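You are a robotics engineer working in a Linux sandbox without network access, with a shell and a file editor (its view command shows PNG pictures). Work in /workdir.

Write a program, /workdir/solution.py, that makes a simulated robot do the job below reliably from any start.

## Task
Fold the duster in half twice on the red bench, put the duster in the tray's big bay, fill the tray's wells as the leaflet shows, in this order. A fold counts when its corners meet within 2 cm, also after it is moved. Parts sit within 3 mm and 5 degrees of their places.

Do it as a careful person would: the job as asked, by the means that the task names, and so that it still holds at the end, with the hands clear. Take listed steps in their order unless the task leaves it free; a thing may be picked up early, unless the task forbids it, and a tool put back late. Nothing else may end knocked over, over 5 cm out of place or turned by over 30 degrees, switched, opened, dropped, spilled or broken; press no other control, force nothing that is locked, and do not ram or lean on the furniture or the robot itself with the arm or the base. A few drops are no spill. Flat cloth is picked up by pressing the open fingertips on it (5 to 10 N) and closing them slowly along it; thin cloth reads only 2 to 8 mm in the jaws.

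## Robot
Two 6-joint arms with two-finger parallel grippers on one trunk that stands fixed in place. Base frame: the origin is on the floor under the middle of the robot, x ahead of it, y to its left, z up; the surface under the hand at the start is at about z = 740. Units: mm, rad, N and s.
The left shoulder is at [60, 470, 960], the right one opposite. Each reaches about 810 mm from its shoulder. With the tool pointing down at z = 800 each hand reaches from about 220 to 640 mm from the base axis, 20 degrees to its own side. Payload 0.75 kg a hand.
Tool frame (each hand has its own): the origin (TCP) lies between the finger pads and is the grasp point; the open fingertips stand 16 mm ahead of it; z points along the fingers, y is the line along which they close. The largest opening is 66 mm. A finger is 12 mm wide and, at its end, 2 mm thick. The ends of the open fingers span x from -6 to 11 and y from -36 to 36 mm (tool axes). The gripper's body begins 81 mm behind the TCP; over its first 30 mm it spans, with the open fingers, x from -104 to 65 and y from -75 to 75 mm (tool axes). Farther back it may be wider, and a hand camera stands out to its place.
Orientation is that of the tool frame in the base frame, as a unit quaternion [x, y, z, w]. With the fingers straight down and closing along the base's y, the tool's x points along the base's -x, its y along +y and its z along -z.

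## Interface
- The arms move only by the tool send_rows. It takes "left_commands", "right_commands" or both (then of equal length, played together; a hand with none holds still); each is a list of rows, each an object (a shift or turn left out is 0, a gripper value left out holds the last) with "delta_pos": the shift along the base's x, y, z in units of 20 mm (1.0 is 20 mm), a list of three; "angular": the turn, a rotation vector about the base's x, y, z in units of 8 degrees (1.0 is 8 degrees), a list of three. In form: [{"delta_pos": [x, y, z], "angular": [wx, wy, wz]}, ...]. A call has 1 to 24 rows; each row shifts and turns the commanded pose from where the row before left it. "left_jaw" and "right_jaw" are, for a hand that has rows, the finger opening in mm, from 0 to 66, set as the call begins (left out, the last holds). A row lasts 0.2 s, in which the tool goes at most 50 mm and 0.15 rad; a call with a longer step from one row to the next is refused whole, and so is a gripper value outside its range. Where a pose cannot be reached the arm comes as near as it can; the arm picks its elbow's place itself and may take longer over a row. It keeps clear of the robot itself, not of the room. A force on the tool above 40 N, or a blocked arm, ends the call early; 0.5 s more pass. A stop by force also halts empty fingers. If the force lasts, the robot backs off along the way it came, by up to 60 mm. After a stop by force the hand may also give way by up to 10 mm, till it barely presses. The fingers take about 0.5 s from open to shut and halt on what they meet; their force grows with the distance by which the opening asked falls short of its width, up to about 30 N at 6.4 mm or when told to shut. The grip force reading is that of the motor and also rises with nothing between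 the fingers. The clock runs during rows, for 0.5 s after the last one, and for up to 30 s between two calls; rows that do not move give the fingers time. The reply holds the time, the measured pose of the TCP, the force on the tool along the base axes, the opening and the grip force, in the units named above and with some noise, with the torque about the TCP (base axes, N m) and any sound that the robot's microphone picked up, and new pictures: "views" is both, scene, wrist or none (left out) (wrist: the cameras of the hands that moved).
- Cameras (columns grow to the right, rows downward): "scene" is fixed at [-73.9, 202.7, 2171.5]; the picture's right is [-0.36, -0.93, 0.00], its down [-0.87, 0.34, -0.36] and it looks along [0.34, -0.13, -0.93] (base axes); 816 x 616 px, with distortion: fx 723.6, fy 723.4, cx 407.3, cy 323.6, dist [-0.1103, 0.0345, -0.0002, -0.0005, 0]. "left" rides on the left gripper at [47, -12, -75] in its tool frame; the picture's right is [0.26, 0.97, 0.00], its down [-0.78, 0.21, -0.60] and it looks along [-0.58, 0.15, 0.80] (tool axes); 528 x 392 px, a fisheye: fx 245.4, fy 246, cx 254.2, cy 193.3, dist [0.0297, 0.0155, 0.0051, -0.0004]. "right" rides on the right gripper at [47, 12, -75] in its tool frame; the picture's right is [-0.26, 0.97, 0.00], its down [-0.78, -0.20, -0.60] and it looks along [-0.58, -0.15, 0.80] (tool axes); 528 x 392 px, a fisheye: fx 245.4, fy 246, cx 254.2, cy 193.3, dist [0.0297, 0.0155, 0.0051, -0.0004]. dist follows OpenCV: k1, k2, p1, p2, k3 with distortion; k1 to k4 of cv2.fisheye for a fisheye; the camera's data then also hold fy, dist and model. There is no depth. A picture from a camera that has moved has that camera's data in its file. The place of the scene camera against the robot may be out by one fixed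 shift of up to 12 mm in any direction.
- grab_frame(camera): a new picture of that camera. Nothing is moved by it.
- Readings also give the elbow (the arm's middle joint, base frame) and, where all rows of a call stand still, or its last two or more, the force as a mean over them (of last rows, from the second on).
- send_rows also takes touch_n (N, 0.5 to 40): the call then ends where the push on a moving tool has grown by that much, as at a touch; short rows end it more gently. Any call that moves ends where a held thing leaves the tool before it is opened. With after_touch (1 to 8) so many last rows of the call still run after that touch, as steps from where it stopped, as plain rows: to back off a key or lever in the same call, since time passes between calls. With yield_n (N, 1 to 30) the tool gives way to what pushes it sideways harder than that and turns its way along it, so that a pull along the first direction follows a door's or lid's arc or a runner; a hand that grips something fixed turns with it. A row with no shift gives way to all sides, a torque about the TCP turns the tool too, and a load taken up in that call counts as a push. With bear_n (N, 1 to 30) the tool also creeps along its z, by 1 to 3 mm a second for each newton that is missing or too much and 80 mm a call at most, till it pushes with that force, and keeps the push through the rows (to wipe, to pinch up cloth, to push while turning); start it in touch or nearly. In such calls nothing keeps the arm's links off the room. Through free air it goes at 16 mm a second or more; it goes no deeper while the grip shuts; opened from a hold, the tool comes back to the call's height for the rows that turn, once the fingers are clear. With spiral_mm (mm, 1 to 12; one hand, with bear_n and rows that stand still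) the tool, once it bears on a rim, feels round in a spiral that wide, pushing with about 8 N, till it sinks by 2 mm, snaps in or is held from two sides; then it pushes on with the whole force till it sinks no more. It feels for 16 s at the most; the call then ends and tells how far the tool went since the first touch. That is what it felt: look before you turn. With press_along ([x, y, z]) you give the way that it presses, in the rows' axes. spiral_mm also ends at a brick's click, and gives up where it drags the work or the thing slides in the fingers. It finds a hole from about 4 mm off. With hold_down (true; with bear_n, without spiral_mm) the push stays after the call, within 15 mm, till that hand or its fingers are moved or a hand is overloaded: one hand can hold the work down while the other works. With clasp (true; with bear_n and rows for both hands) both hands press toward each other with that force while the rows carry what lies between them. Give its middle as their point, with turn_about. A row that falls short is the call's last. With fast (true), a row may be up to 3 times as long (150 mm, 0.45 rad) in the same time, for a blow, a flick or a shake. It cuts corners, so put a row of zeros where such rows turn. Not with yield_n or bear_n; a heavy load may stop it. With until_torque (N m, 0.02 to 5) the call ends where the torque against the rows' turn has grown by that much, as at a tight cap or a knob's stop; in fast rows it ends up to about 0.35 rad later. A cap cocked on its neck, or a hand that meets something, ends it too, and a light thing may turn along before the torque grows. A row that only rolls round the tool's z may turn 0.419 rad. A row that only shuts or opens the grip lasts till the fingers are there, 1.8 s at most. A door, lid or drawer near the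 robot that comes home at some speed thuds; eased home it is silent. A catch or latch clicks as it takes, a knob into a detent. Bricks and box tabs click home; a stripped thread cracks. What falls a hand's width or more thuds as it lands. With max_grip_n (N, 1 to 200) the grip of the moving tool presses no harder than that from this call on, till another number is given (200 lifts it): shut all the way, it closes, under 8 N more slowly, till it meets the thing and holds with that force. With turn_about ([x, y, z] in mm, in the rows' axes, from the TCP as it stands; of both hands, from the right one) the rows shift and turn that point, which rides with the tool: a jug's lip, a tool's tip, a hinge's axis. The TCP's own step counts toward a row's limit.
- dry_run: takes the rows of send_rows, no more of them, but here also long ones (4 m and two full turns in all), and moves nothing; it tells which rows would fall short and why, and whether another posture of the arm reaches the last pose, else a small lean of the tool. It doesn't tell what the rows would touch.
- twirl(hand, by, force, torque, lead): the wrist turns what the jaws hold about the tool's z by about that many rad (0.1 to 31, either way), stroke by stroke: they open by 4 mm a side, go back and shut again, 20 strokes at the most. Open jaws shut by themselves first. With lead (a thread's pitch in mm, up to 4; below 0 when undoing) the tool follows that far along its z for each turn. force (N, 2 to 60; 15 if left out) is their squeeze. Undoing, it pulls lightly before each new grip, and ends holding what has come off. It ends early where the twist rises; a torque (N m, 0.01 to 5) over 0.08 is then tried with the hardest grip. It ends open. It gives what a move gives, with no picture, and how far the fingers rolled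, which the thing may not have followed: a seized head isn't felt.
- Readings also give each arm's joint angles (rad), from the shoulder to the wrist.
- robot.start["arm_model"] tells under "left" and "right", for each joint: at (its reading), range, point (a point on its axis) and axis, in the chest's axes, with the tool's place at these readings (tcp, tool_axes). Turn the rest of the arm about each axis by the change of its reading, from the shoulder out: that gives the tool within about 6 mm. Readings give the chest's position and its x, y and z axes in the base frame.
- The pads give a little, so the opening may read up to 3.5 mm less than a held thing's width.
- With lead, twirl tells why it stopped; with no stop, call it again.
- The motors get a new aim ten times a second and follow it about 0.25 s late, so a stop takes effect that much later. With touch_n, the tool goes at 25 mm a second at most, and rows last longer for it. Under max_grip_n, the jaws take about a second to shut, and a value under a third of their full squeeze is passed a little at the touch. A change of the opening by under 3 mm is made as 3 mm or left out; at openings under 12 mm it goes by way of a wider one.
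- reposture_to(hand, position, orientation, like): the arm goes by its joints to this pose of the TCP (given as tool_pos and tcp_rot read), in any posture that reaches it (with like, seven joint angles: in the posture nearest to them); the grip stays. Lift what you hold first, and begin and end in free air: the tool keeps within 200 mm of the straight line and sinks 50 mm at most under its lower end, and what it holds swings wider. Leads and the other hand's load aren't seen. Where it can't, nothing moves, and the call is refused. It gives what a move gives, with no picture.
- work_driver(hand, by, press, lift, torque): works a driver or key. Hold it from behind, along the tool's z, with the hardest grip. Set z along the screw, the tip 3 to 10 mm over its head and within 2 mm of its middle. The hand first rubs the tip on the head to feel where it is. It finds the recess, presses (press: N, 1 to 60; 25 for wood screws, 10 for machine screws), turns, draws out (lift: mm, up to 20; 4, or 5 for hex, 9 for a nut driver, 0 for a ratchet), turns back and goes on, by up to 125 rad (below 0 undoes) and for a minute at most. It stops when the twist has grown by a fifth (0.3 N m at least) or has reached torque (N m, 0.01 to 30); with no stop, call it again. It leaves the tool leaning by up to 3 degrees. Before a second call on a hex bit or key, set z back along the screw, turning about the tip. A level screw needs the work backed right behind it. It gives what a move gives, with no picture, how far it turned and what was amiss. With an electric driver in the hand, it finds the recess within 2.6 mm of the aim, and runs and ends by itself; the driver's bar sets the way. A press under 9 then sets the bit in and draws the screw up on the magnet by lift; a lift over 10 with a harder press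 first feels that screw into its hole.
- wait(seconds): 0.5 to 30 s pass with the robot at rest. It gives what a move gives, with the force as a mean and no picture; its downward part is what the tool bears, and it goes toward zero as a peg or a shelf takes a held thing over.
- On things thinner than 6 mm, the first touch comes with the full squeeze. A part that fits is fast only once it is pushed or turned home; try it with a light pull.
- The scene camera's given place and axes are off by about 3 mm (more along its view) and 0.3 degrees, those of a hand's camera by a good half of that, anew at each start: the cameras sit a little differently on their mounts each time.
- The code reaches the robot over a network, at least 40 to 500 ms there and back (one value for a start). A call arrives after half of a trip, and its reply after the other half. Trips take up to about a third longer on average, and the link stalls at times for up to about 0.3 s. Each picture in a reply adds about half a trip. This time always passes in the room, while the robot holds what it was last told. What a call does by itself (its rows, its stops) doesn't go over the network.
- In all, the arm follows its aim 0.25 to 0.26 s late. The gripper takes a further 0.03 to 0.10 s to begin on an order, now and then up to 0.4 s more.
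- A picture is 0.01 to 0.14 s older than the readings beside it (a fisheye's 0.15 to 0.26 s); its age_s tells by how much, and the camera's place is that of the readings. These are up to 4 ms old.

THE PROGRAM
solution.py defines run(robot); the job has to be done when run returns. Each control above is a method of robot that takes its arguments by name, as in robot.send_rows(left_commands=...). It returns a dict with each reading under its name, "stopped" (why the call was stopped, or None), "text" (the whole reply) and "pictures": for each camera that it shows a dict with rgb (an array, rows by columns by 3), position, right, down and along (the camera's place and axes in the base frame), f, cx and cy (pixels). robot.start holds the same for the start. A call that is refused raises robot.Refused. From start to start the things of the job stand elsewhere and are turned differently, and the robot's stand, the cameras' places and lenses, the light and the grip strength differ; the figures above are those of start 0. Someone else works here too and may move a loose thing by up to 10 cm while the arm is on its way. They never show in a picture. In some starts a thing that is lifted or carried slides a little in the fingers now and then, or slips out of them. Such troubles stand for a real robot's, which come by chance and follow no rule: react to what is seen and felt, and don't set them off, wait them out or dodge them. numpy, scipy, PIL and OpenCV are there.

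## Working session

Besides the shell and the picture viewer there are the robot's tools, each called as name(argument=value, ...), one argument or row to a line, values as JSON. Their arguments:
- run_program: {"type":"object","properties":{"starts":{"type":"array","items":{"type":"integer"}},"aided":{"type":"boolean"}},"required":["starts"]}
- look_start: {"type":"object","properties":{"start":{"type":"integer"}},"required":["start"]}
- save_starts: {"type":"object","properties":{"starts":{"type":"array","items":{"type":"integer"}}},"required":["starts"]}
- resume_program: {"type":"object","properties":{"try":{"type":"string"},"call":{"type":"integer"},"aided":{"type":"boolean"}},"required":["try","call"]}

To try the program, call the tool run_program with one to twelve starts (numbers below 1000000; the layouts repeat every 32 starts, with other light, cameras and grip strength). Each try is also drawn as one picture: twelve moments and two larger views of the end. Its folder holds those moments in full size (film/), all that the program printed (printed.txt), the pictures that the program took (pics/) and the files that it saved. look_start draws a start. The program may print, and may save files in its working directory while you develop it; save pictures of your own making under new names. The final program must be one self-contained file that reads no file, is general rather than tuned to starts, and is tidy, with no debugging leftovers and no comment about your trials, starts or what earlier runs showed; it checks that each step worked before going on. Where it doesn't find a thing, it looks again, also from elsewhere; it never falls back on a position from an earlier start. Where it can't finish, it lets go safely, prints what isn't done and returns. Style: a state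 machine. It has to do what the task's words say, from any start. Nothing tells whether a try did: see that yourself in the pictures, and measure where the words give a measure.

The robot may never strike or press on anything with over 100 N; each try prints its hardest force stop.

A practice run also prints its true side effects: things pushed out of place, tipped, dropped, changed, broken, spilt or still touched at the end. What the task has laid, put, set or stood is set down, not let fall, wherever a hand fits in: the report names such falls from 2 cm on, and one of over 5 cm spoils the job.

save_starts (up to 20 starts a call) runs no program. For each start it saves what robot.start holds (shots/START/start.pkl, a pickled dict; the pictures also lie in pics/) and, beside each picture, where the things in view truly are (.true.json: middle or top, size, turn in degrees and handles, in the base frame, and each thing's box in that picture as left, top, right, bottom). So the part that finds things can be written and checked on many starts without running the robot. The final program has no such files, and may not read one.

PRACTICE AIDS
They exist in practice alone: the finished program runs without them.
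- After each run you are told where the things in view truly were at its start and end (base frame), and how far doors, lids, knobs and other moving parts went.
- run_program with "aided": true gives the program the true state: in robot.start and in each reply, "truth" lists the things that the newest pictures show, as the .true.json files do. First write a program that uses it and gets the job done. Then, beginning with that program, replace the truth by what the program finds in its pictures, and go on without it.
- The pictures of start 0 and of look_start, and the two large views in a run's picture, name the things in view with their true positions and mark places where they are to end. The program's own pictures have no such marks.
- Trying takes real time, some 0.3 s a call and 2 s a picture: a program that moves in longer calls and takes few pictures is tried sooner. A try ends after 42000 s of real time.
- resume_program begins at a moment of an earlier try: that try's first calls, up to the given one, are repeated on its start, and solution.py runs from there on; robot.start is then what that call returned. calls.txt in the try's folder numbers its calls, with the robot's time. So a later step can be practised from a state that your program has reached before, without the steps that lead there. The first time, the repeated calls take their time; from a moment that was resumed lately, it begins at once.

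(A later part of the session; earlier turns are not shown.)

```bash
cd /workdir/dev; cat src/00_head.py src/10_geom.py src/20_arm.py
```

```text
"""Pack the wood care kit: spread and fold the duster, stow it, then fill the tray's wells.

Lengths are in mm and angles in rad. Places are given in the base frame; each arm is
calibrated against the bench and the tray, so that its true pose is known.
"""
import collections
import copy
import itertools
from dataclasses import dataclass

import cv2
import numpy as np
from scipy import ndimage
from scipy.optimize import least_squares
from scipy.spatial.transform import Rotation

BENCH_Z = 740.0
BENCH_SIZE = (700.0, 1300.0)
TRAY_SIZE = (356.0, 232.0)
TRAY_RIM_Z = BENCH_Z + 32
TRAY_PLATE_Z = BENCH_Z + 24
TRAY_FLOOR_Z = BENCH_Z + 8
BIG_BAY = (63.0, 0.0, 214.0, 216.0)     # middle and size in the tray's frame
WELL_BAY = (-111.0, 0.0, 118.0, 216.0)

# The leaflet's plan in the order of its steps: middle and size of each part's well.
WELLS = {
    "beeswax tin": (-80.0, 0.0, 50.0),
    "soap bottle": (-80.0, -68.0, 38.0),
    "oil bottle": (-80.0, 68.0, 38.0),
    "cork rubber": (-145.0, -66.0, 32.0, 48.0),
    "cream filler stick": (-145.0, -6.0, 20.0, 20.0),
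    "red filler stick": (-145.0, 37.0, 20.0, 20.0),
    "black filler stick": (-145.0, 80.0, 20.0, 20.0),
}

HANDS = ("left", "right")
LEFT_SHOULDER = np.array([60.0, 470.0])
WRIST_REACH = 560.0     # how far from its shoulder, seen from above, a wrist works well
OPEN = 66.0
TIP = 16.0
UP = np.array([0.0, 0.0, 1.0])
DOWN = np.diag([-1.0, 1.0, -1.0])
DEG = np.pi / 180


class Trouble(Exception):
    """A step could not be carried out."""
# ---------------------------------------------------------------- geometry

def rot_z(a):
    c, s = np.cos(a), np.sin(a)
    return np.array([[c, -s, 0], [s, c, 0], [0, 0, 1]])


def rot_y(a):
    c, s = np.cos(a), np.sin(a)
    return np.array([[c, 0, s], [0, 1, 0], [-s, 0, c]])


def turn(vector):
    return cv2.Rodrigues(np.array(vector, float))[0]


def turn_of(matrix):
    return Rotation.from_matrix(matrix).as_rotvec()


def norm(v):
    return np.linalg.norm(v, axis=-1)


def unit(v):
    v = np.asarray(v, float)
    return v / np.maximum(norm(v), 1e-9)[..., None]


def wrap(angle, period=2 * np.pi):
    return (angle + period / 2) % period - period / 2


def heading(v):
    return np.arctan2(v[1], v[0])


def along(angle):
    return np.array([np.cos(angle), np.sin(angle), 0.0])


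def at_height(p, z):
    return np.array([p[0], p[1], z], float)


def attitude(yaw, tilt=(0.0, 0.0, 0.0)):
    """Tool axes: pointing down, the camera facing along yaw, then tipped by a level turn."""
    return turn(tilt) @ rot_z(yaw) @ DOWN


def leaning(direction, angle):
    """The level turn that swings downward fingers toward a heading."""
    return along(direction - np.pi / 2) * angle


def tilt_of(axes):
    z = axes[:, 2]
    return leaning(heading(z), np.arccos(np.clip(-z[2], -1, 1)))


def yaw_of(axes):
    return heading(-(turn(-tilt_of(axes)) @ axes)[:, 0])


def to_world(place, points):
    """Points of a level frame at place = (x, y, yaw) in the base frame."""
    return np.asarray(points, float) @ rot_z(place[2]).T + at_height(place, 0)


def to_local(place, points):
    return (np.asarray(points, float) - at_height(place, 0)) @ rot_z(place[2])


def segment_distance(points, a, b):
    share = np.clip((points - a) @ (b - a) / max((b - a) @ (b - a), 1e-9), 0, 1)
    return norm(points - a - np.multiply.outer(share, b - a))


class View:
    """A picture with its camera's place and lens."""

    def __init__(self, picture):
        self.rgb = np.ascontiguousarray(picture["rgb"])
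        self.position = np.array(picture["position"], float)
        u, _, v = np.linalg.svd(np.array([picture[k] for k in ("right", "down", "along")]).T)
        self.axes = u @ v
        self.focal = np.array([picture["f"], picture.get("fy", picture["f"])], float)
        self.centre = np.array([picture["cx"], picture["cy"]], float)
        self.dist = np.array(picture.get("dist", np.zeros(5)), float)
        self.fisheye = picture.get("model") == "fisheye"
        self.clear = np.ones(self.rgb.shape[:2], np.uint8)
        self.maps = {}
        self.reading = None
        self.tool = None

    def placed(self, position, axes):
        other = copy.copy(self)
        other.position, other.axes = position, axes
        return other

    def nudged(self, change):
        return self.placed(self.position + change[:3], turn(change[3:] * DEG) @ self.axes)

    def project(self, points):
        q = (np.asarray(points, float) - self.position) @ self.axes
        if self.fisheye:
            r = np.hypot(q[..., 0], q[..., 1]) + 1e-9
            t = np.arctan2(r, q[..., 2])
            scale = t * np.polyval([*self.dist[::-1], 1], np.minimum(t * t, 3)) / r
            return q[..., :2] * scale[..., None] * self.focal + self.centre
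        depth = np.maximum(q[..., 2], 1)
        x, y = q[..., 0] / depth, q[..., 1] / depth
        k1, k2, p1, p2, k3 = self.dist
        r2 = np.minimum(x * x + y * y, 1.5)
        gain = 1 + r2 * (k1 + r2 * (k2 + r2 * k3)) + np.clip(2 * (p1 * y + p2 * x), -.1, .1)
        return np.stack([x * gain + p2 * r2, y * gain + p1 * r2], -1) * self.focal + self.centre

    def rays(self, pixels):
        pixels = np.asarray(pixels, float)
        lens = np.array([[self.focal[0], 0, self.centre[0]],
                         [0, self.focal[1], self.centre[1]], [0, 0, 1]])
        undistort = cv2.fisheye.undistortPoints if self.fisheye else cv2.undistortPoints
        flat = undistort(pixels.reshape(-1, 1, 2).copy(), lens, self.dist).reshape(-1, 2)
        rays = unit(np.c_[flat, np.ones(len(flat))]) @ self.axes.T
        return rays.reshape(pixels.shape[:-1] + (3,))

    def hit(self, pixels, z):
        rays = self.rays(pixels)
        reach = (z - self.position[2]) / np.minimum(rays[..., 2], -1e-3)
        return self.position + rays * reach[..., None]

    def sample(self, image, points, mode=cv2.INTER_LINEAR):
        return sample(image, self.project(points), mode)

    def sees(self, points):
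        return self.sample(self.clear, points, cv2.INTER_NEAREST) > 0


def sample(image, pixels, mode=cv2.INTER_LINEAR):
    """Values of an image at an array of pixels; zero outside it."""
    grid = np.clip(pixels, -99, 9999).astype(np.float32)
    values = cv2.remap(image, grid.reshape(-1, grid.shape[-2], 2), None, mode)
    return values.reshape(grid.shape[:-1] + image.shape[2:])
# ---------------------------------------------------------------- arms

UPPER_ARM = np.array([60.0, 0.0, 300.0])
FOREARM = 300.0
HAND_LENGTH = 199.7
JOINT_FRICTION = np.array([2.2, 14.0, 6.5, 1.0, 3.0, 3.0]) * 1e-3   # as lag behind the aim
JOINT_SOFTNESS = np.array([0, 3.27, 0.87, 3.33, 5.73, 0]) * 1e-6      # per N mm
HAND_WEIGHT, ELBOW_WEIGHT = 15.0, 3.67


class Arm:
    """Kinematics of one arm, its readings, and the error between read and true poses.

    The error holds six joint offsets, a shift and turn of the shoulder, and a shift and
    turn of the camera on its mount (mm and degrees).
    """

    def __init__(self, name, start):
        model = start["arm_model"][name]
        self.name = name
        self.side = 1 if name == "left" else -1
        self.shoulder = np.round(start["chest position"]) + model["point"][1]
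        self.signs = np.array([-self.side, 1, 1, -self.side, 1, -self.side])
        self.low, self.high = np.delete(model["range"], 2, axis=0).T
        self.error = np.zeros(18)
        self.lag = np.zeros(6)
        self.held = None
        self.read(start)
        self.resync()
        view = View(start["pictures"][name])
        p, axes = self.read_pose
        self.mount = (view.position - p) @ axes, axes.T @ view.axes

    def read(self, reply):
        self.read_pose = (np.array(reply[self.name + "_tool_pos"], float),
                          Rotation.from_quat(reply[self.name + "_tcp_rot"]).as_matrix())
        self.joints = np.delete(reply[self.name + "_joint angles"], 2) * self.signs
        self.gap = reply[self.name + "_finger_gap"]
        self.force = np.array(reply.get(self.name + "_mean force", reply[self.name + "_ft_force"]))
        self.p, self.axes = self.true_pose(*self.read_pose, self.joints)

    def resync(self):
        """Take the pose that the arm has come to rest in as the one it aims at."""
        self.p, self.axes = self.true_pose(*self.read_pose, self.joints)
        self.aim = self.p, self.axes
        self.aim_joints = self.solve(*self.read_pose)
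        self.command = self.offset(*self.read_pose, self.aim_joints,
                                   self.sag(self.aim_joints) + self.lag)

    def chain(self, q):
        """Elbow, wrist, TCP and the axes of the forearm's end and of the tool."""
        axes = rot_z(q[0]) @ rot_y(q[1])
        elbow = self.shoulder + axes @ UPPER_ARM
        fore = axes @ rot_y(q[2]) @ rot_z(q[3])
        wrist = elbow + fore[:, 2] * FOREARM
        tool = fore @ rot_y(q[4]) @ rot_z(q[5])
        return elbow, wrist, wrist + tool[:, 2] * HAND_LENGTH, fore, tool

    def solve(self, p, axes):
        """Joint angles for a read pose; the elbow is straight where it is too far."""
        wrist = p - axes[:, 2] * HAND_LENGTH - self.shoulder
        upper, crook = norm(UPPER_ARM), np.arctan2(UPPER_ARM[0], UPPER_ARM[2])
        cosine = (wrist @ wrist - upper ** 2 - FOREARM ** 2) / (2 * upper * FOREARM)
        bend = np.arccos(np.clip(cosine, -1, 1))
        lift = (np.arctan2(norm(wrist[:2]), wrist[2])
                - np.arctan2(FOREARM * np.sin(bend), upper + FOREARM * np.cos(bend)))
        rest = (rot_z(heading(wrist)) @ rot_y(lift + bend)).T @ axes
        return np.array([heading(wrist), lift - crook, bend + crook, heading(rest[:, 2]),
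                         np.arccos(np.clip(rest[2, 2], -1, 1)), np.arctan2(rest[2, 1], -rest[2, 0])])

    def slack(self, p, axes):
        """The least angle by which a true pose keeps the joints off their ends, and the
        elbow and the wrist from standing straight."""
        q = self.as_read(p, axes)[2]
        return min(*(q - self.low - 0.05), *(self.high - q - 0.05), (q[2] - 0.42) / 2,
                   q[4] - 0.2, 1.45 - abs(q[3]))

    def stretch(self, p, axes):
        return norm(p - axes[:, 2] * HAND_LENGTH - self.shoulder)

    def reaches(self, p, axes):
        return self.slack(p, axes) > 0.02

    def offset(self, p, axes, q, change):
        before, after = self.chain(q), self.chain(q + change)
        return p + after[2] - before[2], after[4] @ before[4].T @ axes

    def give(self, q, lever):
        """How far the joints yield to one newton that pushes the hand up, lever mm from the wrist."""
        elbow, wrist, _, fore, tool = self.chain(q)
        out, hand = along(q[0]), tool[:, 2] * lever
        moment = np.cross(hand, -UP) @ fore
        return -JOINT_SOFTNESS * [0, out @ (wrist + hand - self.shoulder), out @ (wrist + hand - elbow),
                                  moment[2], moment[1], 0]

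    def sag(self, q):
        """How far the joints' aims must lead for the arm to hang at q."""
        lead = self.give(q, 100) * HAND_WEIGHT
        lead[1] -= JOINT_SOFTNESS[1] * ELBOW_WEIGHT * along(q[0]) @ (self.chain(q)[0] - self.shoulder)
        return lead

    def true_pose(self, p, axes, q, error=None):
        error = self.error if error is None else error
        p, axes = self.offset(p, axes, q, error[:6] * DEG)
        base = turn(error[9:12] * DEG)
        return self.shoulder + error[6:9] + base @ (p - self.shoulder), base @ axes

    def as_read(self, p, axes):
        """The readings (place, axes, joints) at which the tool truly has this pose."""
        read_p, read_axes = p, axes
        for _ in range(3):
            got_p, got_axes = self.true_pose(read_p, read_axes, self.solve(read_p, read_axes))
            read_p, read_axes = read_p + p - got_p, read_axes @ got_axes.T @ axes
        read_axes = turn(turn_of(read_axes))
        return read_p, read_axes, self.solve(read_p, read_axes)

    def locate(self, view, error=None):
        """The view of this hand's camera from where it truly was."""
        error = self.error if error is None else error
        p, axes = self.true_pose(*view.reading, error)
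        view = view.placed(p + axes @ (self.mount[0] + error[12:15]),
                           axes @ turn(error[15:] * DEG) @ self.mount[1])
        view.tool = p, axes
        return view

    def view(self, picture):
        view = View(picture)
        axes = view.axes @ self.mount[1].T
        view.reading = view.position - axes @ self.mount[0], axes, self.joints
        view.clear = finger_free(view.placed(*self.mount), self.gap)
        return self.locate(view)

    def bearing(self, p):
        return heading(p - self.shoulder)

    def eased(self, p, yaw, tilt=(0.0, 0.0, 0.0), most=60 * DEG, tip=0.0):
        """The pose with the point tip mm ahead of the TCP at p, leaning outward as little as
        it must beyond the given tilt; None where it is out of reach."""
        for lean in np.arange(0, most + 1e-6, 2.5 * DEG):
            axes = attitude(yaw, tilt + leaning(self.bearing(p), lean))
            if self.reaches(p - axes[:, 2] * tip, axes):
                return p - axes[:, 2] * tip, axes
        return None

    def gazing(self, p, target, below=22 * DEG):
        """A pose at p whose camera has the target this far off the fingers' direction."""
        sight = np.asarray(target, float) - p
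        slope = np.arctan2(norm(sight[:2]) + 47, 75 - sight[2])
        poses = (self.eased(np.array(p, float), heading(sight),
                            leaning(heading(sight), (slope - below) * share))
                 for share in (1, 0.8, 0.6, 0.4, 0))
        return next(filter(None, poses), None)

    @property
    def rest(self):
        return np.array([270.0, self.side * 490.0, 1010.0]), attitude(0)

    def spell(self, p, axes):
        """A pose as seven numbers that can be blended without passing the wrist's end."""
        bearing = self.bearing(p)
        return np.r_[p, bearing + wrap(yaw_of(axes) - bearing), tilt_of(axes)]

    def way(self, start, end, count):
        """Poses from start to end: straight, or by the joints where that would flip the wrist."""
        marks = np.linspace(self.spell(*start), self.spell(*end), count + 1)[1:]
        poses = [(mark[:3], attitude(mark[3], mark[4:])) for mark in marks]
        least = min(self.slack(*start), self.slack(*end), 0) - 0.06
        if all(self.slack(*pose) > least for pose in poses[::2]):
            return poses
        dbg("by joints", self.name, start[0], end[0])
        joints = np.linspace(self.as_read(*start)[2], self.as_read(*end)[2], count + 1)[1:]
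        return [self.true_pose(*self.chain(q)[2::2], q) for q in joints]

    def row_to(self, p, axes):
        """The row that brings the tool to a true pose, allowing for sag and friction."""
        read_p, read_axes, q = self.as_read(p, axes)
        self.lag = np.clip(self.lag + 12 * (q - self.aim_joints), -JOINT_FRICTION, JOINT_FRICTION)
        command = self.offset(read_p, read_axes, q, self.sag(q) + self.lag)
        row = np.r_[command[0] - self.command[0], turn_of(command[1] @ self.command[1].T)]
        self.aim, self.aim_joints, self.command = (p, axes), q, command
        return row


class Rig:
    """Moves the arms between true poses and takes pictures."""

    def __init__(self, robot):
        self.robot = robot
        self.left, self.right = (Arm(name, robot.start) for name in HANDS)
        self.arms = self.left, self.right
        self.scene_error = np.zeros(6)
        self.halt = None

    def other(self, arm):
        return self.left if arm is self.right else self.right

    def take(self, reply):
        for arm in self.arms:
            arm.read(reply)
        short = [key for key in reply if "out of reach" in key]
        self.halt = reply["stopped"] or (short[0] if short else None)

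    def send(self, rows, jaws=None, **options):
        """Play rows (arm -> array) in as many calls as it takes; False if they were cut short."""
        for arm, gap in (jaws or {}).items():
            options[arm.name + "_jaw"] = float(np.clip(gap, 0, OPEN))
        count = len(next(iter(rows.values())))
        for part in np.array_split(np.arange(count), -(-count // 24)):
            for arm, table in rows.items():
                options[arm.name + "_commands"] = [
                    {"delta_pos": (row[:3] / 20).tolist(), "angular": (row[3:] / (8 * DEG)).tolist()}
                    for row in np.asarray(table, float)[part]]
            self.take(self.robot.send_rows(**options))
            if self.halt:
                for arm in rows:
                    arm.resync()
                return False
        return True

    def move(self, routes, speed=180.0, jaws=None, free=True, rest=1, **options):
        """Lead arms through their waypoints (arm -> list of true poses), keeping in step.

        After a free move the arm is taken to be where it was aimed, so that the next move
        makes up for what it missed. Without free, a miss stays on as a push.
        """
        rows = {arm: [] for arm in routes}
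        for leg in zip(*routes.values()):
            spans = [arm.spell(*pose) - arm.spell(*arm.aim) for arm, pose in zip(routes, leg)]
            count = int(np.ceil(max(max(norm(s[:3]) / (0.2 * speed), norm(s[3:]) / 0.125, 0.5)
                                    for s in spans)))
            for poses in zip(*[arm.way(arm.aim, pose, count) for arm, pose in zip(routes, leg)]):
                row = {arm: arm.row_to(*pose) for arm, pose in zip(routes, poses)}
                pieces = 1 + int(max(max(norm(r[:3]) / 49, norm(r[3:]) / 0.148) for r in row.values()))
                for arm in routes:
                    rows[arm] += [row[arm] / pieces] * pieces
        done = self.send({arm: table + [np.zeros(6)] * rest for arm, table in rows.items()},
                         jaws, **options)
        if free:
            for arm in routes:
                arm.resync()
        return done

    def settle(self, poses, within=1.5, tries=3):
        """Correct arms in free air (arm -> true pose) till they are there."""
        for _ in range(tries):
            off = {arm: [pose] for arm, pose in poses.items()
                   if norm(arm.p - pose[0]) > within
                   or norm(turn_of(pose[1] @ arm.axes.T)) > within * 0.7 * DEG}
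            if not off:
                return
            self.move(off)

    def grip(self, jaws, rows=3, **options):
        return self.send({arm: np.zeros((rows, 6)) for arm in jaws}, jaws, **options)

    def look(self, arm):
        return arm.view(self.robot.grab_frame(camera=arm.name)["pictures"][arm.name])

    def scene_view(self, picture):
        view = View(picture).nudged(self.scene_error)
        view.clear = arm_free(view, {arm: arm.joints for arm in self.arms})
        return view

    def overview(self):
        return self.scene_view(self.robot.grab_frame(camera="scene")["pictures"]["scene"])
```

```bash
cd /workdir/dev; cat src/25_mask.py src/27_room.py src/30_world.py src/35_survey.py
```

```text
# ---------------------------------------------------------------- what the robot hides

# Two convex pieces of a finger in tool axes, y counted outward from its pad.
FINGER = (
    np.array([(6, 0, 17), (-7, 0, 17), (6, 5, 17), (-7, 5, 17),
              (32, 1, -58), (-22, 1, -58), (16, 24, -25), (-14, 24, -25)], float),
    np.array([(19, 12, -20), (12, 32, -20), (-14, 34, -17), (15, 43, -28), (-16, 43, -28),
              (24, 38, -75), (-24, 38, -75), (36, 0, -75), (-24, 0, -75)], float),
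)
BALL = unit([v for v in itertools.product((-1, 0, 1), repeat=3) if any(v)])


def box_corners(*spans):
    return np.array(list(itertools.product(*spans)), float)


GRIPPER = (box_corners((-35, 65), (-78, 78), (-200, -70)),
           box_corners((-135, 0), (-35, 35), (-190, -80)),
           np.r_[box_corners((-25, 36), (-72, 72), (-75, -20)),
                 box_corners((-8, 8), (-38, 38), (17,))])


def blot_out(mask, view, corners):
    """Clear the pixels of a mask that a convex body with these corners covers."""
    if view.fisheye:
        corners = np.linspace(corners[:, None], corners[None], 5).reshape(-1, 3)
        corners = corners[(corners - view.position) @ view.axes[:, 2] > -20]
    if len(corners):
        pixels = np.clip(view.project(corners), -9999, 9999).astype(np.int32)
        cv2.fillConvexPoly(mask, cv2.convexHull(pixels), 0)


def finger_free(view, gap):
    """The pixels of a hand's camera (placed in tool axes) that show the room."""
    rows, columns = np.indices(view.clear.shape)
    mask = (np.hypot(columns - view.centre[0], rows - view.centre[1]) < 1.12 * view.focal[0])
    mask = mask.astype(np.uint8)
    for piece, side in itertools.product(FINGER, (1, -1)):
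        blot_out(mask, view, (piece + [0, gap / 2, 0]) * [1, side, 1])
    mask[-28:] = 0
    return cv2.erode(mask, disc(6), borderValue=0)


def arm_free(view, postures):
    """The clear pixels of a view that arms at these joint angles leave uncovered."""
    mask = view.clear.copy()
    for arm, q in postures.items():
        elbow, wrist, tcp, _, axes = arm.chain(q)
        for a, b, radius in ((arm.shoulder - 100 * UP, arm.shoulder, 85),
                             (arm.shoulder, elbow, 75), (elbow, elbow, 105), (elbow, wrist, 58)):
            blot_out(mask, view, np.r_[a + BALL * radius, b + BALL * radius])
        for piece in GRIPPER:
            blot_out(mask, view, tcp + piece @ axes.T)
    return mask


def disc(radius):
    return cv2.getStructuringElement(cv2.MORPH_ELLIPSE, (2 * int(radius) + 1,) * 2)
# ---------------------------------------------------------------- room for the hands

@dataclass
class Block:
    """An upright obstacle: its place (x, y, yaw), its diameter or two sides, its top, and the
    middle and size of a hollow in it."""
    place: tuple
    size: tuple
    top: float
    hollow: tuple = None

    def distance(self, points):
        points = to_local(self.place, points)
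        beyond = np.maximum(outside_by(points, 0, 0, *self.size), points[..., 2] - self.top)
        return np.maximum(beyond, -outside_by(points, *self.hollow)) if self.hollow else beyond


SHOULDER_BEAM = Block((60, 0, 0), (244, 1200), 865)
TRAVEL_Z = BENCH_Z + 160


def lattice(*spans, step):
    return box_corners(*(np.linspace(a, b, 2 + int((b - a) / step)) for a, b in spans))


# The hand behind the fingers in tool axes: rail, camera, bracket and wrist.
HAND_BOXES = np.array([((-35, 35), (-76, 76), (-110, -68)), ((35, 66), (-30, 30), (-110, -70)),
                       ((-133, -35), (-28, 28), (-145, -85)), ((-38, 38), (-38, 38), (-235, -110))])
FOREARM_RADIUS = 45.0
HAND_BODY = np.concatenate([lattice(*box, step=28) for box in HAND_BOXES])
FINGER_BODY = np.concatenate([(piece[:, None] + piece[None])[np.triu_indices(len(piece))] / 2
                              for piece in FINGER])


def hand_points(pose, gap):
    finger = FINGER_BODY + [0, gap / 2, 0]
    return pose[0] + np.r_[HAND_BODY, finger, finger * [1, -1, 1]] @ pose[1].T


def room(pose, gap, blocks):
    """How far the hand keeps from the blocks, and its body from the bench."""
    points = hand_points(pose, gap)
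    return min(points[:len(HAND_BODY), 2].min() - BENCH_Z - 5,
               SHOULDER_BEAM.distance(points).min() - 12,
               *(block.distance(points).min() for block in blocks))


def apart(poses, gap):
    """The distance between the two hands and forearms in these poses (arm -> pose)."""
    def forearm(arm):
        return arm.chain(arm.solve(*poses[arm]))[:2]

    distances = []
    for arm, other in itertools.permutations(poses):
        points = hand_points(poses[other], gap)
        own = (points - poses[arm][0]) @ poses[arm][1]
        beyond = np.maximum(HAND_BOXES[..., 0] - own[:, None], own[:, None] - HAND_BOXES[..., 1])
        distances += [(norm(np.maximum(beyond, 0)) + np.minimum(beyond.max(-1), 0)).min(),
                      segment_distance(points, *forearm(arm)).min() - FOREARM_RADIUS,
                      segment_distance(np.linspace(*forearm(other), 12), *forearm(arm)).min()
                      - 2 * FOREARM_RADIUS]
    return min(distances)


def pitched(p, yaw, pitch, tip=0.0):
    """The pose with level jaws, leaning along yaw, whose point tip mm ahead of the TCP is at p."""
    axes = attitude(yaw, leaning(yaw, pitch))
    return np.asarray(p, float) - axes[:, 2] * tip, axes


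def shifted(pose, by):
    return pose[0] + by, pose[1]


def best_pose(arm, p, cost, gap, blocks, tip=0.0, margin=8.0, yaws=np.arange(-180, 180, 7.5) * DEG,
              also=lambda pose: True):
    """The pose with level jaws at p of the least cost(yaw, pitch) that has reach and room."""
    choices = itertools.product(yaws, np.arange(-50, 51, 5) * DEG)
    for price, yaw, pitch in sorted((cost(*choice), *choice) for choice in choices):
        if price == np.inf:
            break
        pose = pitched(p, yaw, pitch, tip)
        if (arm.stretch(*pose) < 595 and room(pose, gap, blocks) > margin and arm.reaches(*pose)
                and also(pose)):
            return pose
    return None


def pair_poses(tips, yaws, before, blocks):
    """Poses of both hands with their fingertips at tips: as near to upright, to their yaws and
    to the poses before as reach and room allow."""
    arms = list(tips)
    yaws = {arm: arm.bearing(tips[arm]) + np.clip(wrap(yaws[arm] - arm.bearing(tips[arm])), -2.6, 2.6)
            for arm in arms}
    weights = np.tile([1.3, 1.3, 1.2], 2)
    last = np.concatenate([tilt_of(before[arm][1]) for arm in arms])
    away = np.concatenate([leaning(heading(along(arm.bearing(tips[arm])) + unit(tips[other] - tips[arm])), 0.7)
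                           for arm, other in itertools.permutations(arms)])

    def poses(values):
        axes = {arm: attitude(yaws[arm] + swing, (x, y, 0))
                for arm, (x, y, swing) in zip(arms, values.reshape(2, 3))}
        return {arm: (tips[arm] - axes[arm][:, 2] * TIP, axes[arm]) for arm in arms}

    def shortfalls(values):
        pair = poses(values)
        return np.maximum([26 - apart(pair, 22)] + [
            short for arm, pose in pair.items() for short in (
                11 - room(pose, 22, blocks), 12 - 150 * arm.slack(*pose), arm.stretch(*pose) - 588)], 0)

    for first in (last, away):
        values = least_squares(lambda v: np.r_[weights * v, 0.5 * (v - last), 0.4 * shortfalls(v)],
                               first + 0.01, diff_step=1e-4, xtol=3e-3, ftol=1e-3, max_nfev=30).x
        if shortfalls(values).max() < 7:
            return poses(values)
    raise Trouble("the hands have no room to hold the duster there")


def aloft(arm, pose, z=TRAVEL_Z):
    """The pose raised to at least this height, drawn in toward the shoulder if it has to be."""
    p = at_height(pose[0], max(pose[0][2], z))
    for back in range(0, 90, 10):
        if arm.slack(p - along(arm.bearing(p)) * back, pose[1]) > -0.02:
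            return p - along(arm.bearing(p)) * back, pose[1]
    return p, pose[1]


def travel(rig, poses, jaws=None, speed=220.0, **options):
    """Take hands to their poses (arm -> pose) over the top of what stands on the bench."""
    return rig.move({arm: [aloft(arm, arm.aim), aloft(arm, pose), pose]
                     for arm, pose in poses.items()}, speed, jaws, rest=2, **options)
# ---------------------------------------------------------------- colours and edges

def hues(rgb):
    """Log red-to-green and green-to-blue ratios, which shade leaves nearly unchanged."""
    level = np.log(np.asarray(rgb, np.float32) + 2)
    return level[..., 0] - level[..., 1], level[..., 1] - level[..., 2]


def is_bench(rgb):
    red, yellow = hues(rgb)
    return (red > 0.27) & (red < 0.62) & (abs(yellow - 0.03) < 0.17)


def is_wood(rgb):
    red, yellow = hues(rgb)
    return (red > 0.05) & (red < 0.3) & (yellow > 0.18) & (yellow < 0.58)


def balanced(view):
    """The picture in the colours of a standard light, taken from the bench's paint."""
    rgb = view.rgb.astype(np.float32)
    small = cv2.blur(rgb, (3, 3))[::4, ::4]
    paint = small[is_bench(small) & (view.clear[::4, ::4] > 0) & (small[..., 0] > 45)]
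    if len(paint) < 150:
        return rgb
    gain = np.array([100, 65, 63.5]) / np.median(paint, axis=0)
    level = gain.mean()
    return rgb * (np.clip(gain / level, 0.9, 1.1) * np.clip(level, 0.7, 1.45)).astype(np.float32)


def line_edge(a, b, normal, count, trim):
    """Samples of a straight edge: point, direction, and normal toward the brighter side."""
    a, b = np.asarray(a, float), np.asarray(b, float)
    way = unit(b - a)
    points = np.linspace(a + way * trim, b - way * trim, count)
    return np.stack([points, np.tile(way, (count, 1)), np.tile(normal, (count, 1))], 1)


def rectangle_edges(x, y, length, width, z, count, trim, outward=1):
    corners = np.array([(1, -1, 0), (1, 1, 0), (-1, 1, 0), (-1, -1, 0)]) * [length / 2, width / 2, 0]
    return np.concatenate([
        line_edge(corners[i] + [x, y, z], corners[(i + 1) % 4] + [x, y, z],
                  along(i * np.pi / 2) * outward, count, trim) for i in range(4)])


def circle_edges(x, y, diameter, z, count):
    normals = np.array([along(a) for a in np.arange(count) * 2 * np.pi / count])
    return np.stack([normals * diameter / 2 + [x, y, z], np.cross(UP, normals), normals], 1)


BENCH_EDGES = rectangle_edges(0, 0, *BENCH_SIZE, BENCH_Z, 70, 10, outward=-1)
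TRAY_OUTER_EDGES = rectangle_edges(0, 0, *TRAY_SIZE, TRAY_RIM_Z, 20, 8, outward=-1)
TRAY_INNER_EDGES = np.concatenate(
    [circle_edges(*well, TRAY_PLATE_Z, 24) if len(well) == 3
     else rectangle_edges(*well, TRAY_PLATE_Z, 5, 3) for well in WELLS.values()]
    + [rectangle_edges(*bay, TRAY_RIM_Z, 14, 8) for bay in (BIG_BAY, WELL_BAY)])


def snap(view, image, edges, reach, least):
    """Find, within reach pixels of each edge sample, where the image rises along its normal
    (or, in a colour image, changes).

    Returns which samples were found, and their pixels and image normals.
    """
    start = view.project(edges[:, 0])
    way = unit(view.project(edges[:, 0] + edges[:, 1]) - start)
    normal = np.c_[way[:, 1], -way[:, 0]]
    normal *= np.sign((normal * (view.project(edges[:, 0] + edges[:, 2]) - start)).sum(1))[:, None]
    steps = np.arange(-reach - 1.5, reach + 1.6, 0.5)
    line = start[:, None] + normal[:, None] * steps[:, None]
    profile = sum(sample(image, line + k * way[:, None], cv2.INTER_CUBIC) for k in (-1.2, 0, 1.2)) / 3
    clear = sample(view.clear, line, cv2.INTER_NEAREST)[:, 2:-2]
    rise, steps = profile[:, 4:] - profile[:, :-4], steps[2:-2]
    if image.ndim == 3:
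        rise = norm(rise - 0.5 * rise.mean(-1, keepdims=True))
    best = np.argmax((rise * clear * np.exp(-0.5 * (steps / reach) ** 2))[:, 1:-1], 1) + 1
    each = np.arange(len(best))
    before, peak, after = rise[each, best - 1], rise[each, best], rise[each, best + 1]
    shift = steps[best] + 0.25 * np.clip(
        (before - after) / np.minimum(before - 2 * peak + after, -1e-6), -2, 2)
    found = (clear[each, best] > 0) & (clear[:, len(steps) // 2] > 0) & (peak > least)
    return found, (start + normal * shift[:, None])[found], normal[found]


def improve(blocks, x, mean, spread, scale, steps=1):
    """Robust Gauss-Newton steps. Each block is (indices of x, residuals of these values)."""
    x = np.array(x, float)
    for _ in range(steps):
        matrix, vector = np.diag(1 / spread ** 2), (x - mean) / spread ** 2
        for indices, residuals in blocks:
            now = residuals(x[indices])
            slopes = np.array([(residuals(x[indices] + step) - now) / step.sum()
                               for step in np.diag(spread[indices] * 1e-3)])
            weighted = slopes / (1 + (now / scale) ** 2)
            matrix[np.ix_(indices, indices)] += weighted @ slopes.T
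            vector[indices] += weighted @ now
        x -= np.linalg.solve(matrix, vector)
    return x


# ---------------------------------------------------------------- bench, tray and calibration

class Grid:
    """A level raster over the bench; rows run along x and columns along y."""

    def __init__(self, xs, ys, step):
        self.origin, self.step = np.array([xs[0], ys[0]], float), step
        self.xy = np.stack(np.meshgrid(np.arange(*xs, step), np.arange(*ys, step), indexing="ij"), -1)

    def points(self, z):
        return np.dstack([self.xy, np.full(self.xy.shape[:2], z)])

    def cell(self, points):
        """(column, row) of points, as pixels of an image on this grid."""
        return ((np.asarray(points)[..., :2] - self.origin) / self.step)[..., ::-1]

    def place(self, cells):
        return self.origin + np.asarray(cells, float)[..., ::-1] * self.step


def match_shape(grid, evidence, shape, radius, yaws):
    """The best score and place (x, y, yaw) of a weight pattern shape(local points)."""
    patch = Grid((-radius, radius + 1), (-radius, radius + 1), grid.step).points(0)
    best = -np.inf, None
    for yaw in yaws:
        weights = shape(patch @ rot_z(yaw)).astype(np.float32)
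        scores = cv2.filter2D(evidence.astype(np.float32), -1, weights / abs(weights).sum(),
                              borderType=cv2.BORDER_CONSTANT)
        _, score, _, cell = cv2.minMaxLoc(scores)
        if score > best[0]:
            best = score, np.array([*grid.place(cell), yaw])
    return best


def outside_by(points, x, y, *size):
    """How far points lie outside a circle or a rectangle; negative inside."""
    if len(size) == 1:
        return norm(points[..., :2] - [x, y]) - size[0] / 2
    return (abs(points[..., :2] - [x, y]) - np.array(size) / 2).max(-1)


def colour_evidence(views, points, test):
    """Between 1 where all views show the colour at these points and -1 where none does."""
    seen = [view.sees(points) for view in views]
    votes = sum((2.0 * test(view.sample(cv2.blur(balanced(view), (3, 3)), points)) - 1) * sees
                for view, sees in zip(views, seen))
    return votes / np.maximum(np.sum(seen, axis=0), 1)


def find_bench(views):
    def shape(p):
        out = outside_by(p, 0, 0, *BENCH_SIZE)
        return np.where(out < 0, 0.1 + 0.9 * (out > -60), -1.0 * (out < 60))

    grid = Grid((0, 1300), (-1100, 1100), 10)
    evidence = colour_evidence(views, grid.points(BENCH_Z), is_bench)
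    score, place = match_shape(grid, evidence, shape, 800, np.arange(-30, 31, 1.5) * DEG)
    return place if score > 0.25 else None


def find_tray(views):
    def shape(p):
        out = outside_by(p, 0, 0, *TRAY_SIZE)
        return np.where(out < 0, 0.3 + 0.7 * (out > -24), -1.0 * (out < 24))

    def well_brightness(place):
        wells = to_world(place, [(x, y, TRAY_PLATE_Z) for x, y, *_ in WELLS.values()])
        seen = [view.sample(balanced(view)[..., 0], wells)[view.sees(wells)] for view in views]
        return np.mean(np.r_[np.concatenate(seen), 100])

    grid = Grid((150, 1100), (-900, 900), 4)
    evidence = colour_evidence(views, grid.points(TRAY_PLATE_Z - 6), is_wood)
    score, place = match_shape(grid, evidence, shape, 244, np.arange(-90, 90, 2) * DEG)
    if score < 0.45:
        return None
    return min(place, place + [0, 0, np.pi], key=well_brightness)


def edge_images(view):
    """Images in which the bench's paint, the tray's wood and plain light stand out."""
    rgb = cv2.GaussianBlur(balanced(view), (0, 0), 0.7)
    light = rgb ** 1.7 / 43
    return light[..., 0] - light[..., 1], light[..., 1] - 0.48 * light[..., 0], light.mean(2)


def landmark_residuals(view, images, bench, tray, reach):
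    """Match the bench's and tray's edges; gives residuals(view, bench, tray) in pixels."""
    def behind(edges, place):
        return ((to_local(place, view.position) - edges[:, 0]) * edges[:, 2]).sum(1) > 3

    def match(edges, place, image, least):
        world = edges @ rot_z(place[2]).T
        world[:, 0, :2] += place[:2]
        found, pixels, normals = snap(view, image, world, reach, least)
        return edges[found, 0], pixels, normals

    outline = TRAY_OUTER_EDGES.copy()
    outline[~behind(outline, tray), 0, 2] = BENCH_Z
    groups = [match(BENCH_EDGES[behind(BENCH_EDGES, bench)], bench, images[0], 3),
              match(outline if reach > 4 else outline[behind(outline, tray)], tray, images[1], 4)]
    if reach <= 6:
        groups.append(match(TRAY_INNER_EDGES, tray, images[2], 6))
    on_bench, on_tray = groups[0][0], np.concatenate([g[0] for g in groups[1:]])
    pixels, normals = (np.concatenate([g[k] for g in groups]) for k in (1, 2))

    def residuals(view, bench, tray):
        points = np.r_[to_world(bench, on_bench), to_world(tray, on_tray)]
        return ((view.project(points) - pixels) * normals).sum(1)
    return residuals


ARM_SPREAD = np.r_[[1.0, 1.0, 1.0, 3.0, 2.0, 3.0], [3.0] * 3, [0.3] * 3, [2.0] * 3, [0.2] * 3]


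def calibrate(rig, scene, hand_views, bench, tray):
    """Fit both arms' errors, the scene camera and the two places to all pictures at once.

    Returns the bench's and tray's places and each picture's typical miss in pixels.
    """
    x = np.r_[bench, tray, np.zeros(42)]
    mean = x.copy()
    spread = np.r_[[30, 30, 0.1] * 2, [8.0] * 3, [0.4] * 3, ARM_SPREAD, ARM_SPREAD]
    shots = [(np.r_[:12], scene.nudged, edge_images(scene))]
    for arm, view in hand_views:
        first = 12 + 18 * rig.arms.index(arm)
        shots.append((np.r_[:6, first:first + 18],
                      lambda error, arm=arm, view=view: arm.locate(view, error), edge_images(view)))
    for reach in (36, 30, 22, 14, 9, 6, 4, 3, 2):
        blocks = []
        for indices, placed, images in shots:
            misses = landmark_residuals(placed(x[indices][6:]), images, x[:3], x[3:6],
                                        reach if len(indices) > 12 else min(reach, 10))
            blocks.append((indices, lambda v, misses=misses, placed=placed:
                           misses(placed(v[6:]), v[:3], v[3:6])))
        x = improve(blocks, x, mean, spread / max(1, reach / 6), max(0.5, reach / 5), steps=2)
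    rig.scene_error = rig.scene_error + x[6:12]
    for arm, error in zip(rig.arms, (x[12:30], x[30:])):
        arm.error = error
        arm.resync()
    return x[:3], x[3:6], np.array([np.median(np.r_[abs(f(x[i])), 0]) for i, f in blocks])
class Site:
    """Where the bench, the tray and the parts are."""

    def __init__(self, bench, tray):
        self.bench, self.tray = bench, tray
        self.parts = {}
        self.filled = []

    def on_bench(self, x, y, z=BENCH_Z):
        return to_world(self.bench, (x, y, z))

    def on_tray(self, x, y, z=TRAY_PLATE_Z):
        return to_world(self.tray, (x, y, z))

    @property
    def front(self):
        """The x of the bench's near edge."""
        return self.on_bench(-BENCH_SIZE[0] / 2, -self.bench[1])[0]

    @property
    def lane(self):
        """The y at which the duster is worked on: beside the tray, where both hands reach."""
        return max(45.0, to_world(self.tray, TRAY_OUTER_EDGES[:, 0])[:, 1].max() + DUSTER / 2 + 20)

    @property
    def strip(self):
        """Where the once folded duster is laid: the x of its open edge, and the y of its middle at
        which the left hand just reaches its right end."""
        x = self.front + 25
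        return x, LEFT_SHOULDER[1] - np.sqrt(WRIST_REACH ** 2 - (x - LEFT_SHOULDER[0]) ** 2) + DUSTER / 2 - 8

    def floor(self, p):
        """The height of the surface under a place."""
        p = to_local(self.tray, p)
        if outside_by(p, *BIG_BAY) < 0:
            return TRAY_FLOOR_Z
        return TRAY_PLATE_Z if outside_by(p, 0, 0, *TRAY_SIZE) < 0 else BENCH_Z

    def fixtures(self):
        """The tray, and the space behind it, where the leaflet slopes back."""
        return [Block(self.tray, TRAY_SIZE, TRAY_RIM_Z, BIG_BAY)] + [
            Block((*self.on_tray(420 + back, 0)[:2], self.tray[2]), (400, 660), BENCH_Z + top)
            for back, top in ((0, 100), (25, 190), (50, 285))]

    def blocks(self, but=None):
        return self.fixtures() + [part.block() for name, part in self.parts.items() if name != but]


def take_views(rig, poses):
    poses = {arm: [pose] for arm, pose in poses.items() if pose is not None}
    if poses:
        rig.move(poses, speed=220, rest=2)
    return [(arm, rig.look(arm)) for arm in poses]


def calibration_tour(rig, site):
    """Pairs of poses, spread over where the hands will work, that face the landmarks."""
    wells, bay = site.on_tray(-110, 0), site.on_tray(30, 0)
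    near_left, far_left = site.on_bench(-300, 600), site.on_bench(300, 600)
    middle = site.on_bench(-330, 0)
    left = [((-250, 130, 930), wells), ((-120, 200, 1010), wells), ((-240, 420, 920), near_left),
            ((-80, 480, 920), near_left), ((60, 440, 930), far_left), ((-40, 260, 900), middle),
            ((-290, 300, 900), middle), ((-300, 560, 900), far_left), ((0, 300, 900), far_left)]
    right = [((-150, -110, 880), wells), ((-40, -100, 880), wells), ((-170, 0, 840), wells),
             ((-130, 90, 850), wells), ((-160, 230, 890), wells), ((-30, 250, 900), wells),
             ((20, 60, 870), wells), ((-190, 60, 960), bay), ((-140, 340, 920), bay)]
    for (a, a_target), (b, b_target) in zip(left, right):
        yield {rig.left: rig.left.gazing(site.on_bench(*a), a_target),
               rig.right: rig.right.gazing(site.on_tray(*b), b_target)}


def survey(rig):
    """Find the bench and the tray and calibrate the arms against them."""
    views = []
    for rounds in ([(370, 270, -45), (340, 440, 20)], [(440, 230, 0), (300, 350, -80)]):
        for x, y, yaw in rounds:
            views += take_views(rig, {arm: arm.eased(np.array([x, arm.side * y, 1040.0]),
                                                     arm.side * yaw * DEG) for arm in rig.arms})
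        views += take_views(rig, {arm: arm.rest for arm in rig.arms})
        scene = rig.overview()
        seen = [scene, scene] + [view for _, view in views]
        site = Site(find_bench(seen), find_tray(seen))
        dbg("coarse", site.bench, site.tray)
        if site.bench is None or site.tray is None:
            continue
        for poses in calibration_tour(rig, site):
            views += take_views(rig, poses)
        site.bench, site.tray, misses = calibrate(rig, scene, views, site.bench, site.tray)
        dbg("fine", site.bench, site.tray, misses * 10, rig.scene_error, rig.left.error, rig.right.error)
        keep("calib", site.bench, site.tray, rig.scene_error, rig.left.error, rig.right.error)
        if np.percentile(misses, 75) < 0.6:
            return site, [arm.locate(view) for arm, view in views]
    raise Trouble("the bench and the tray were not found")
```

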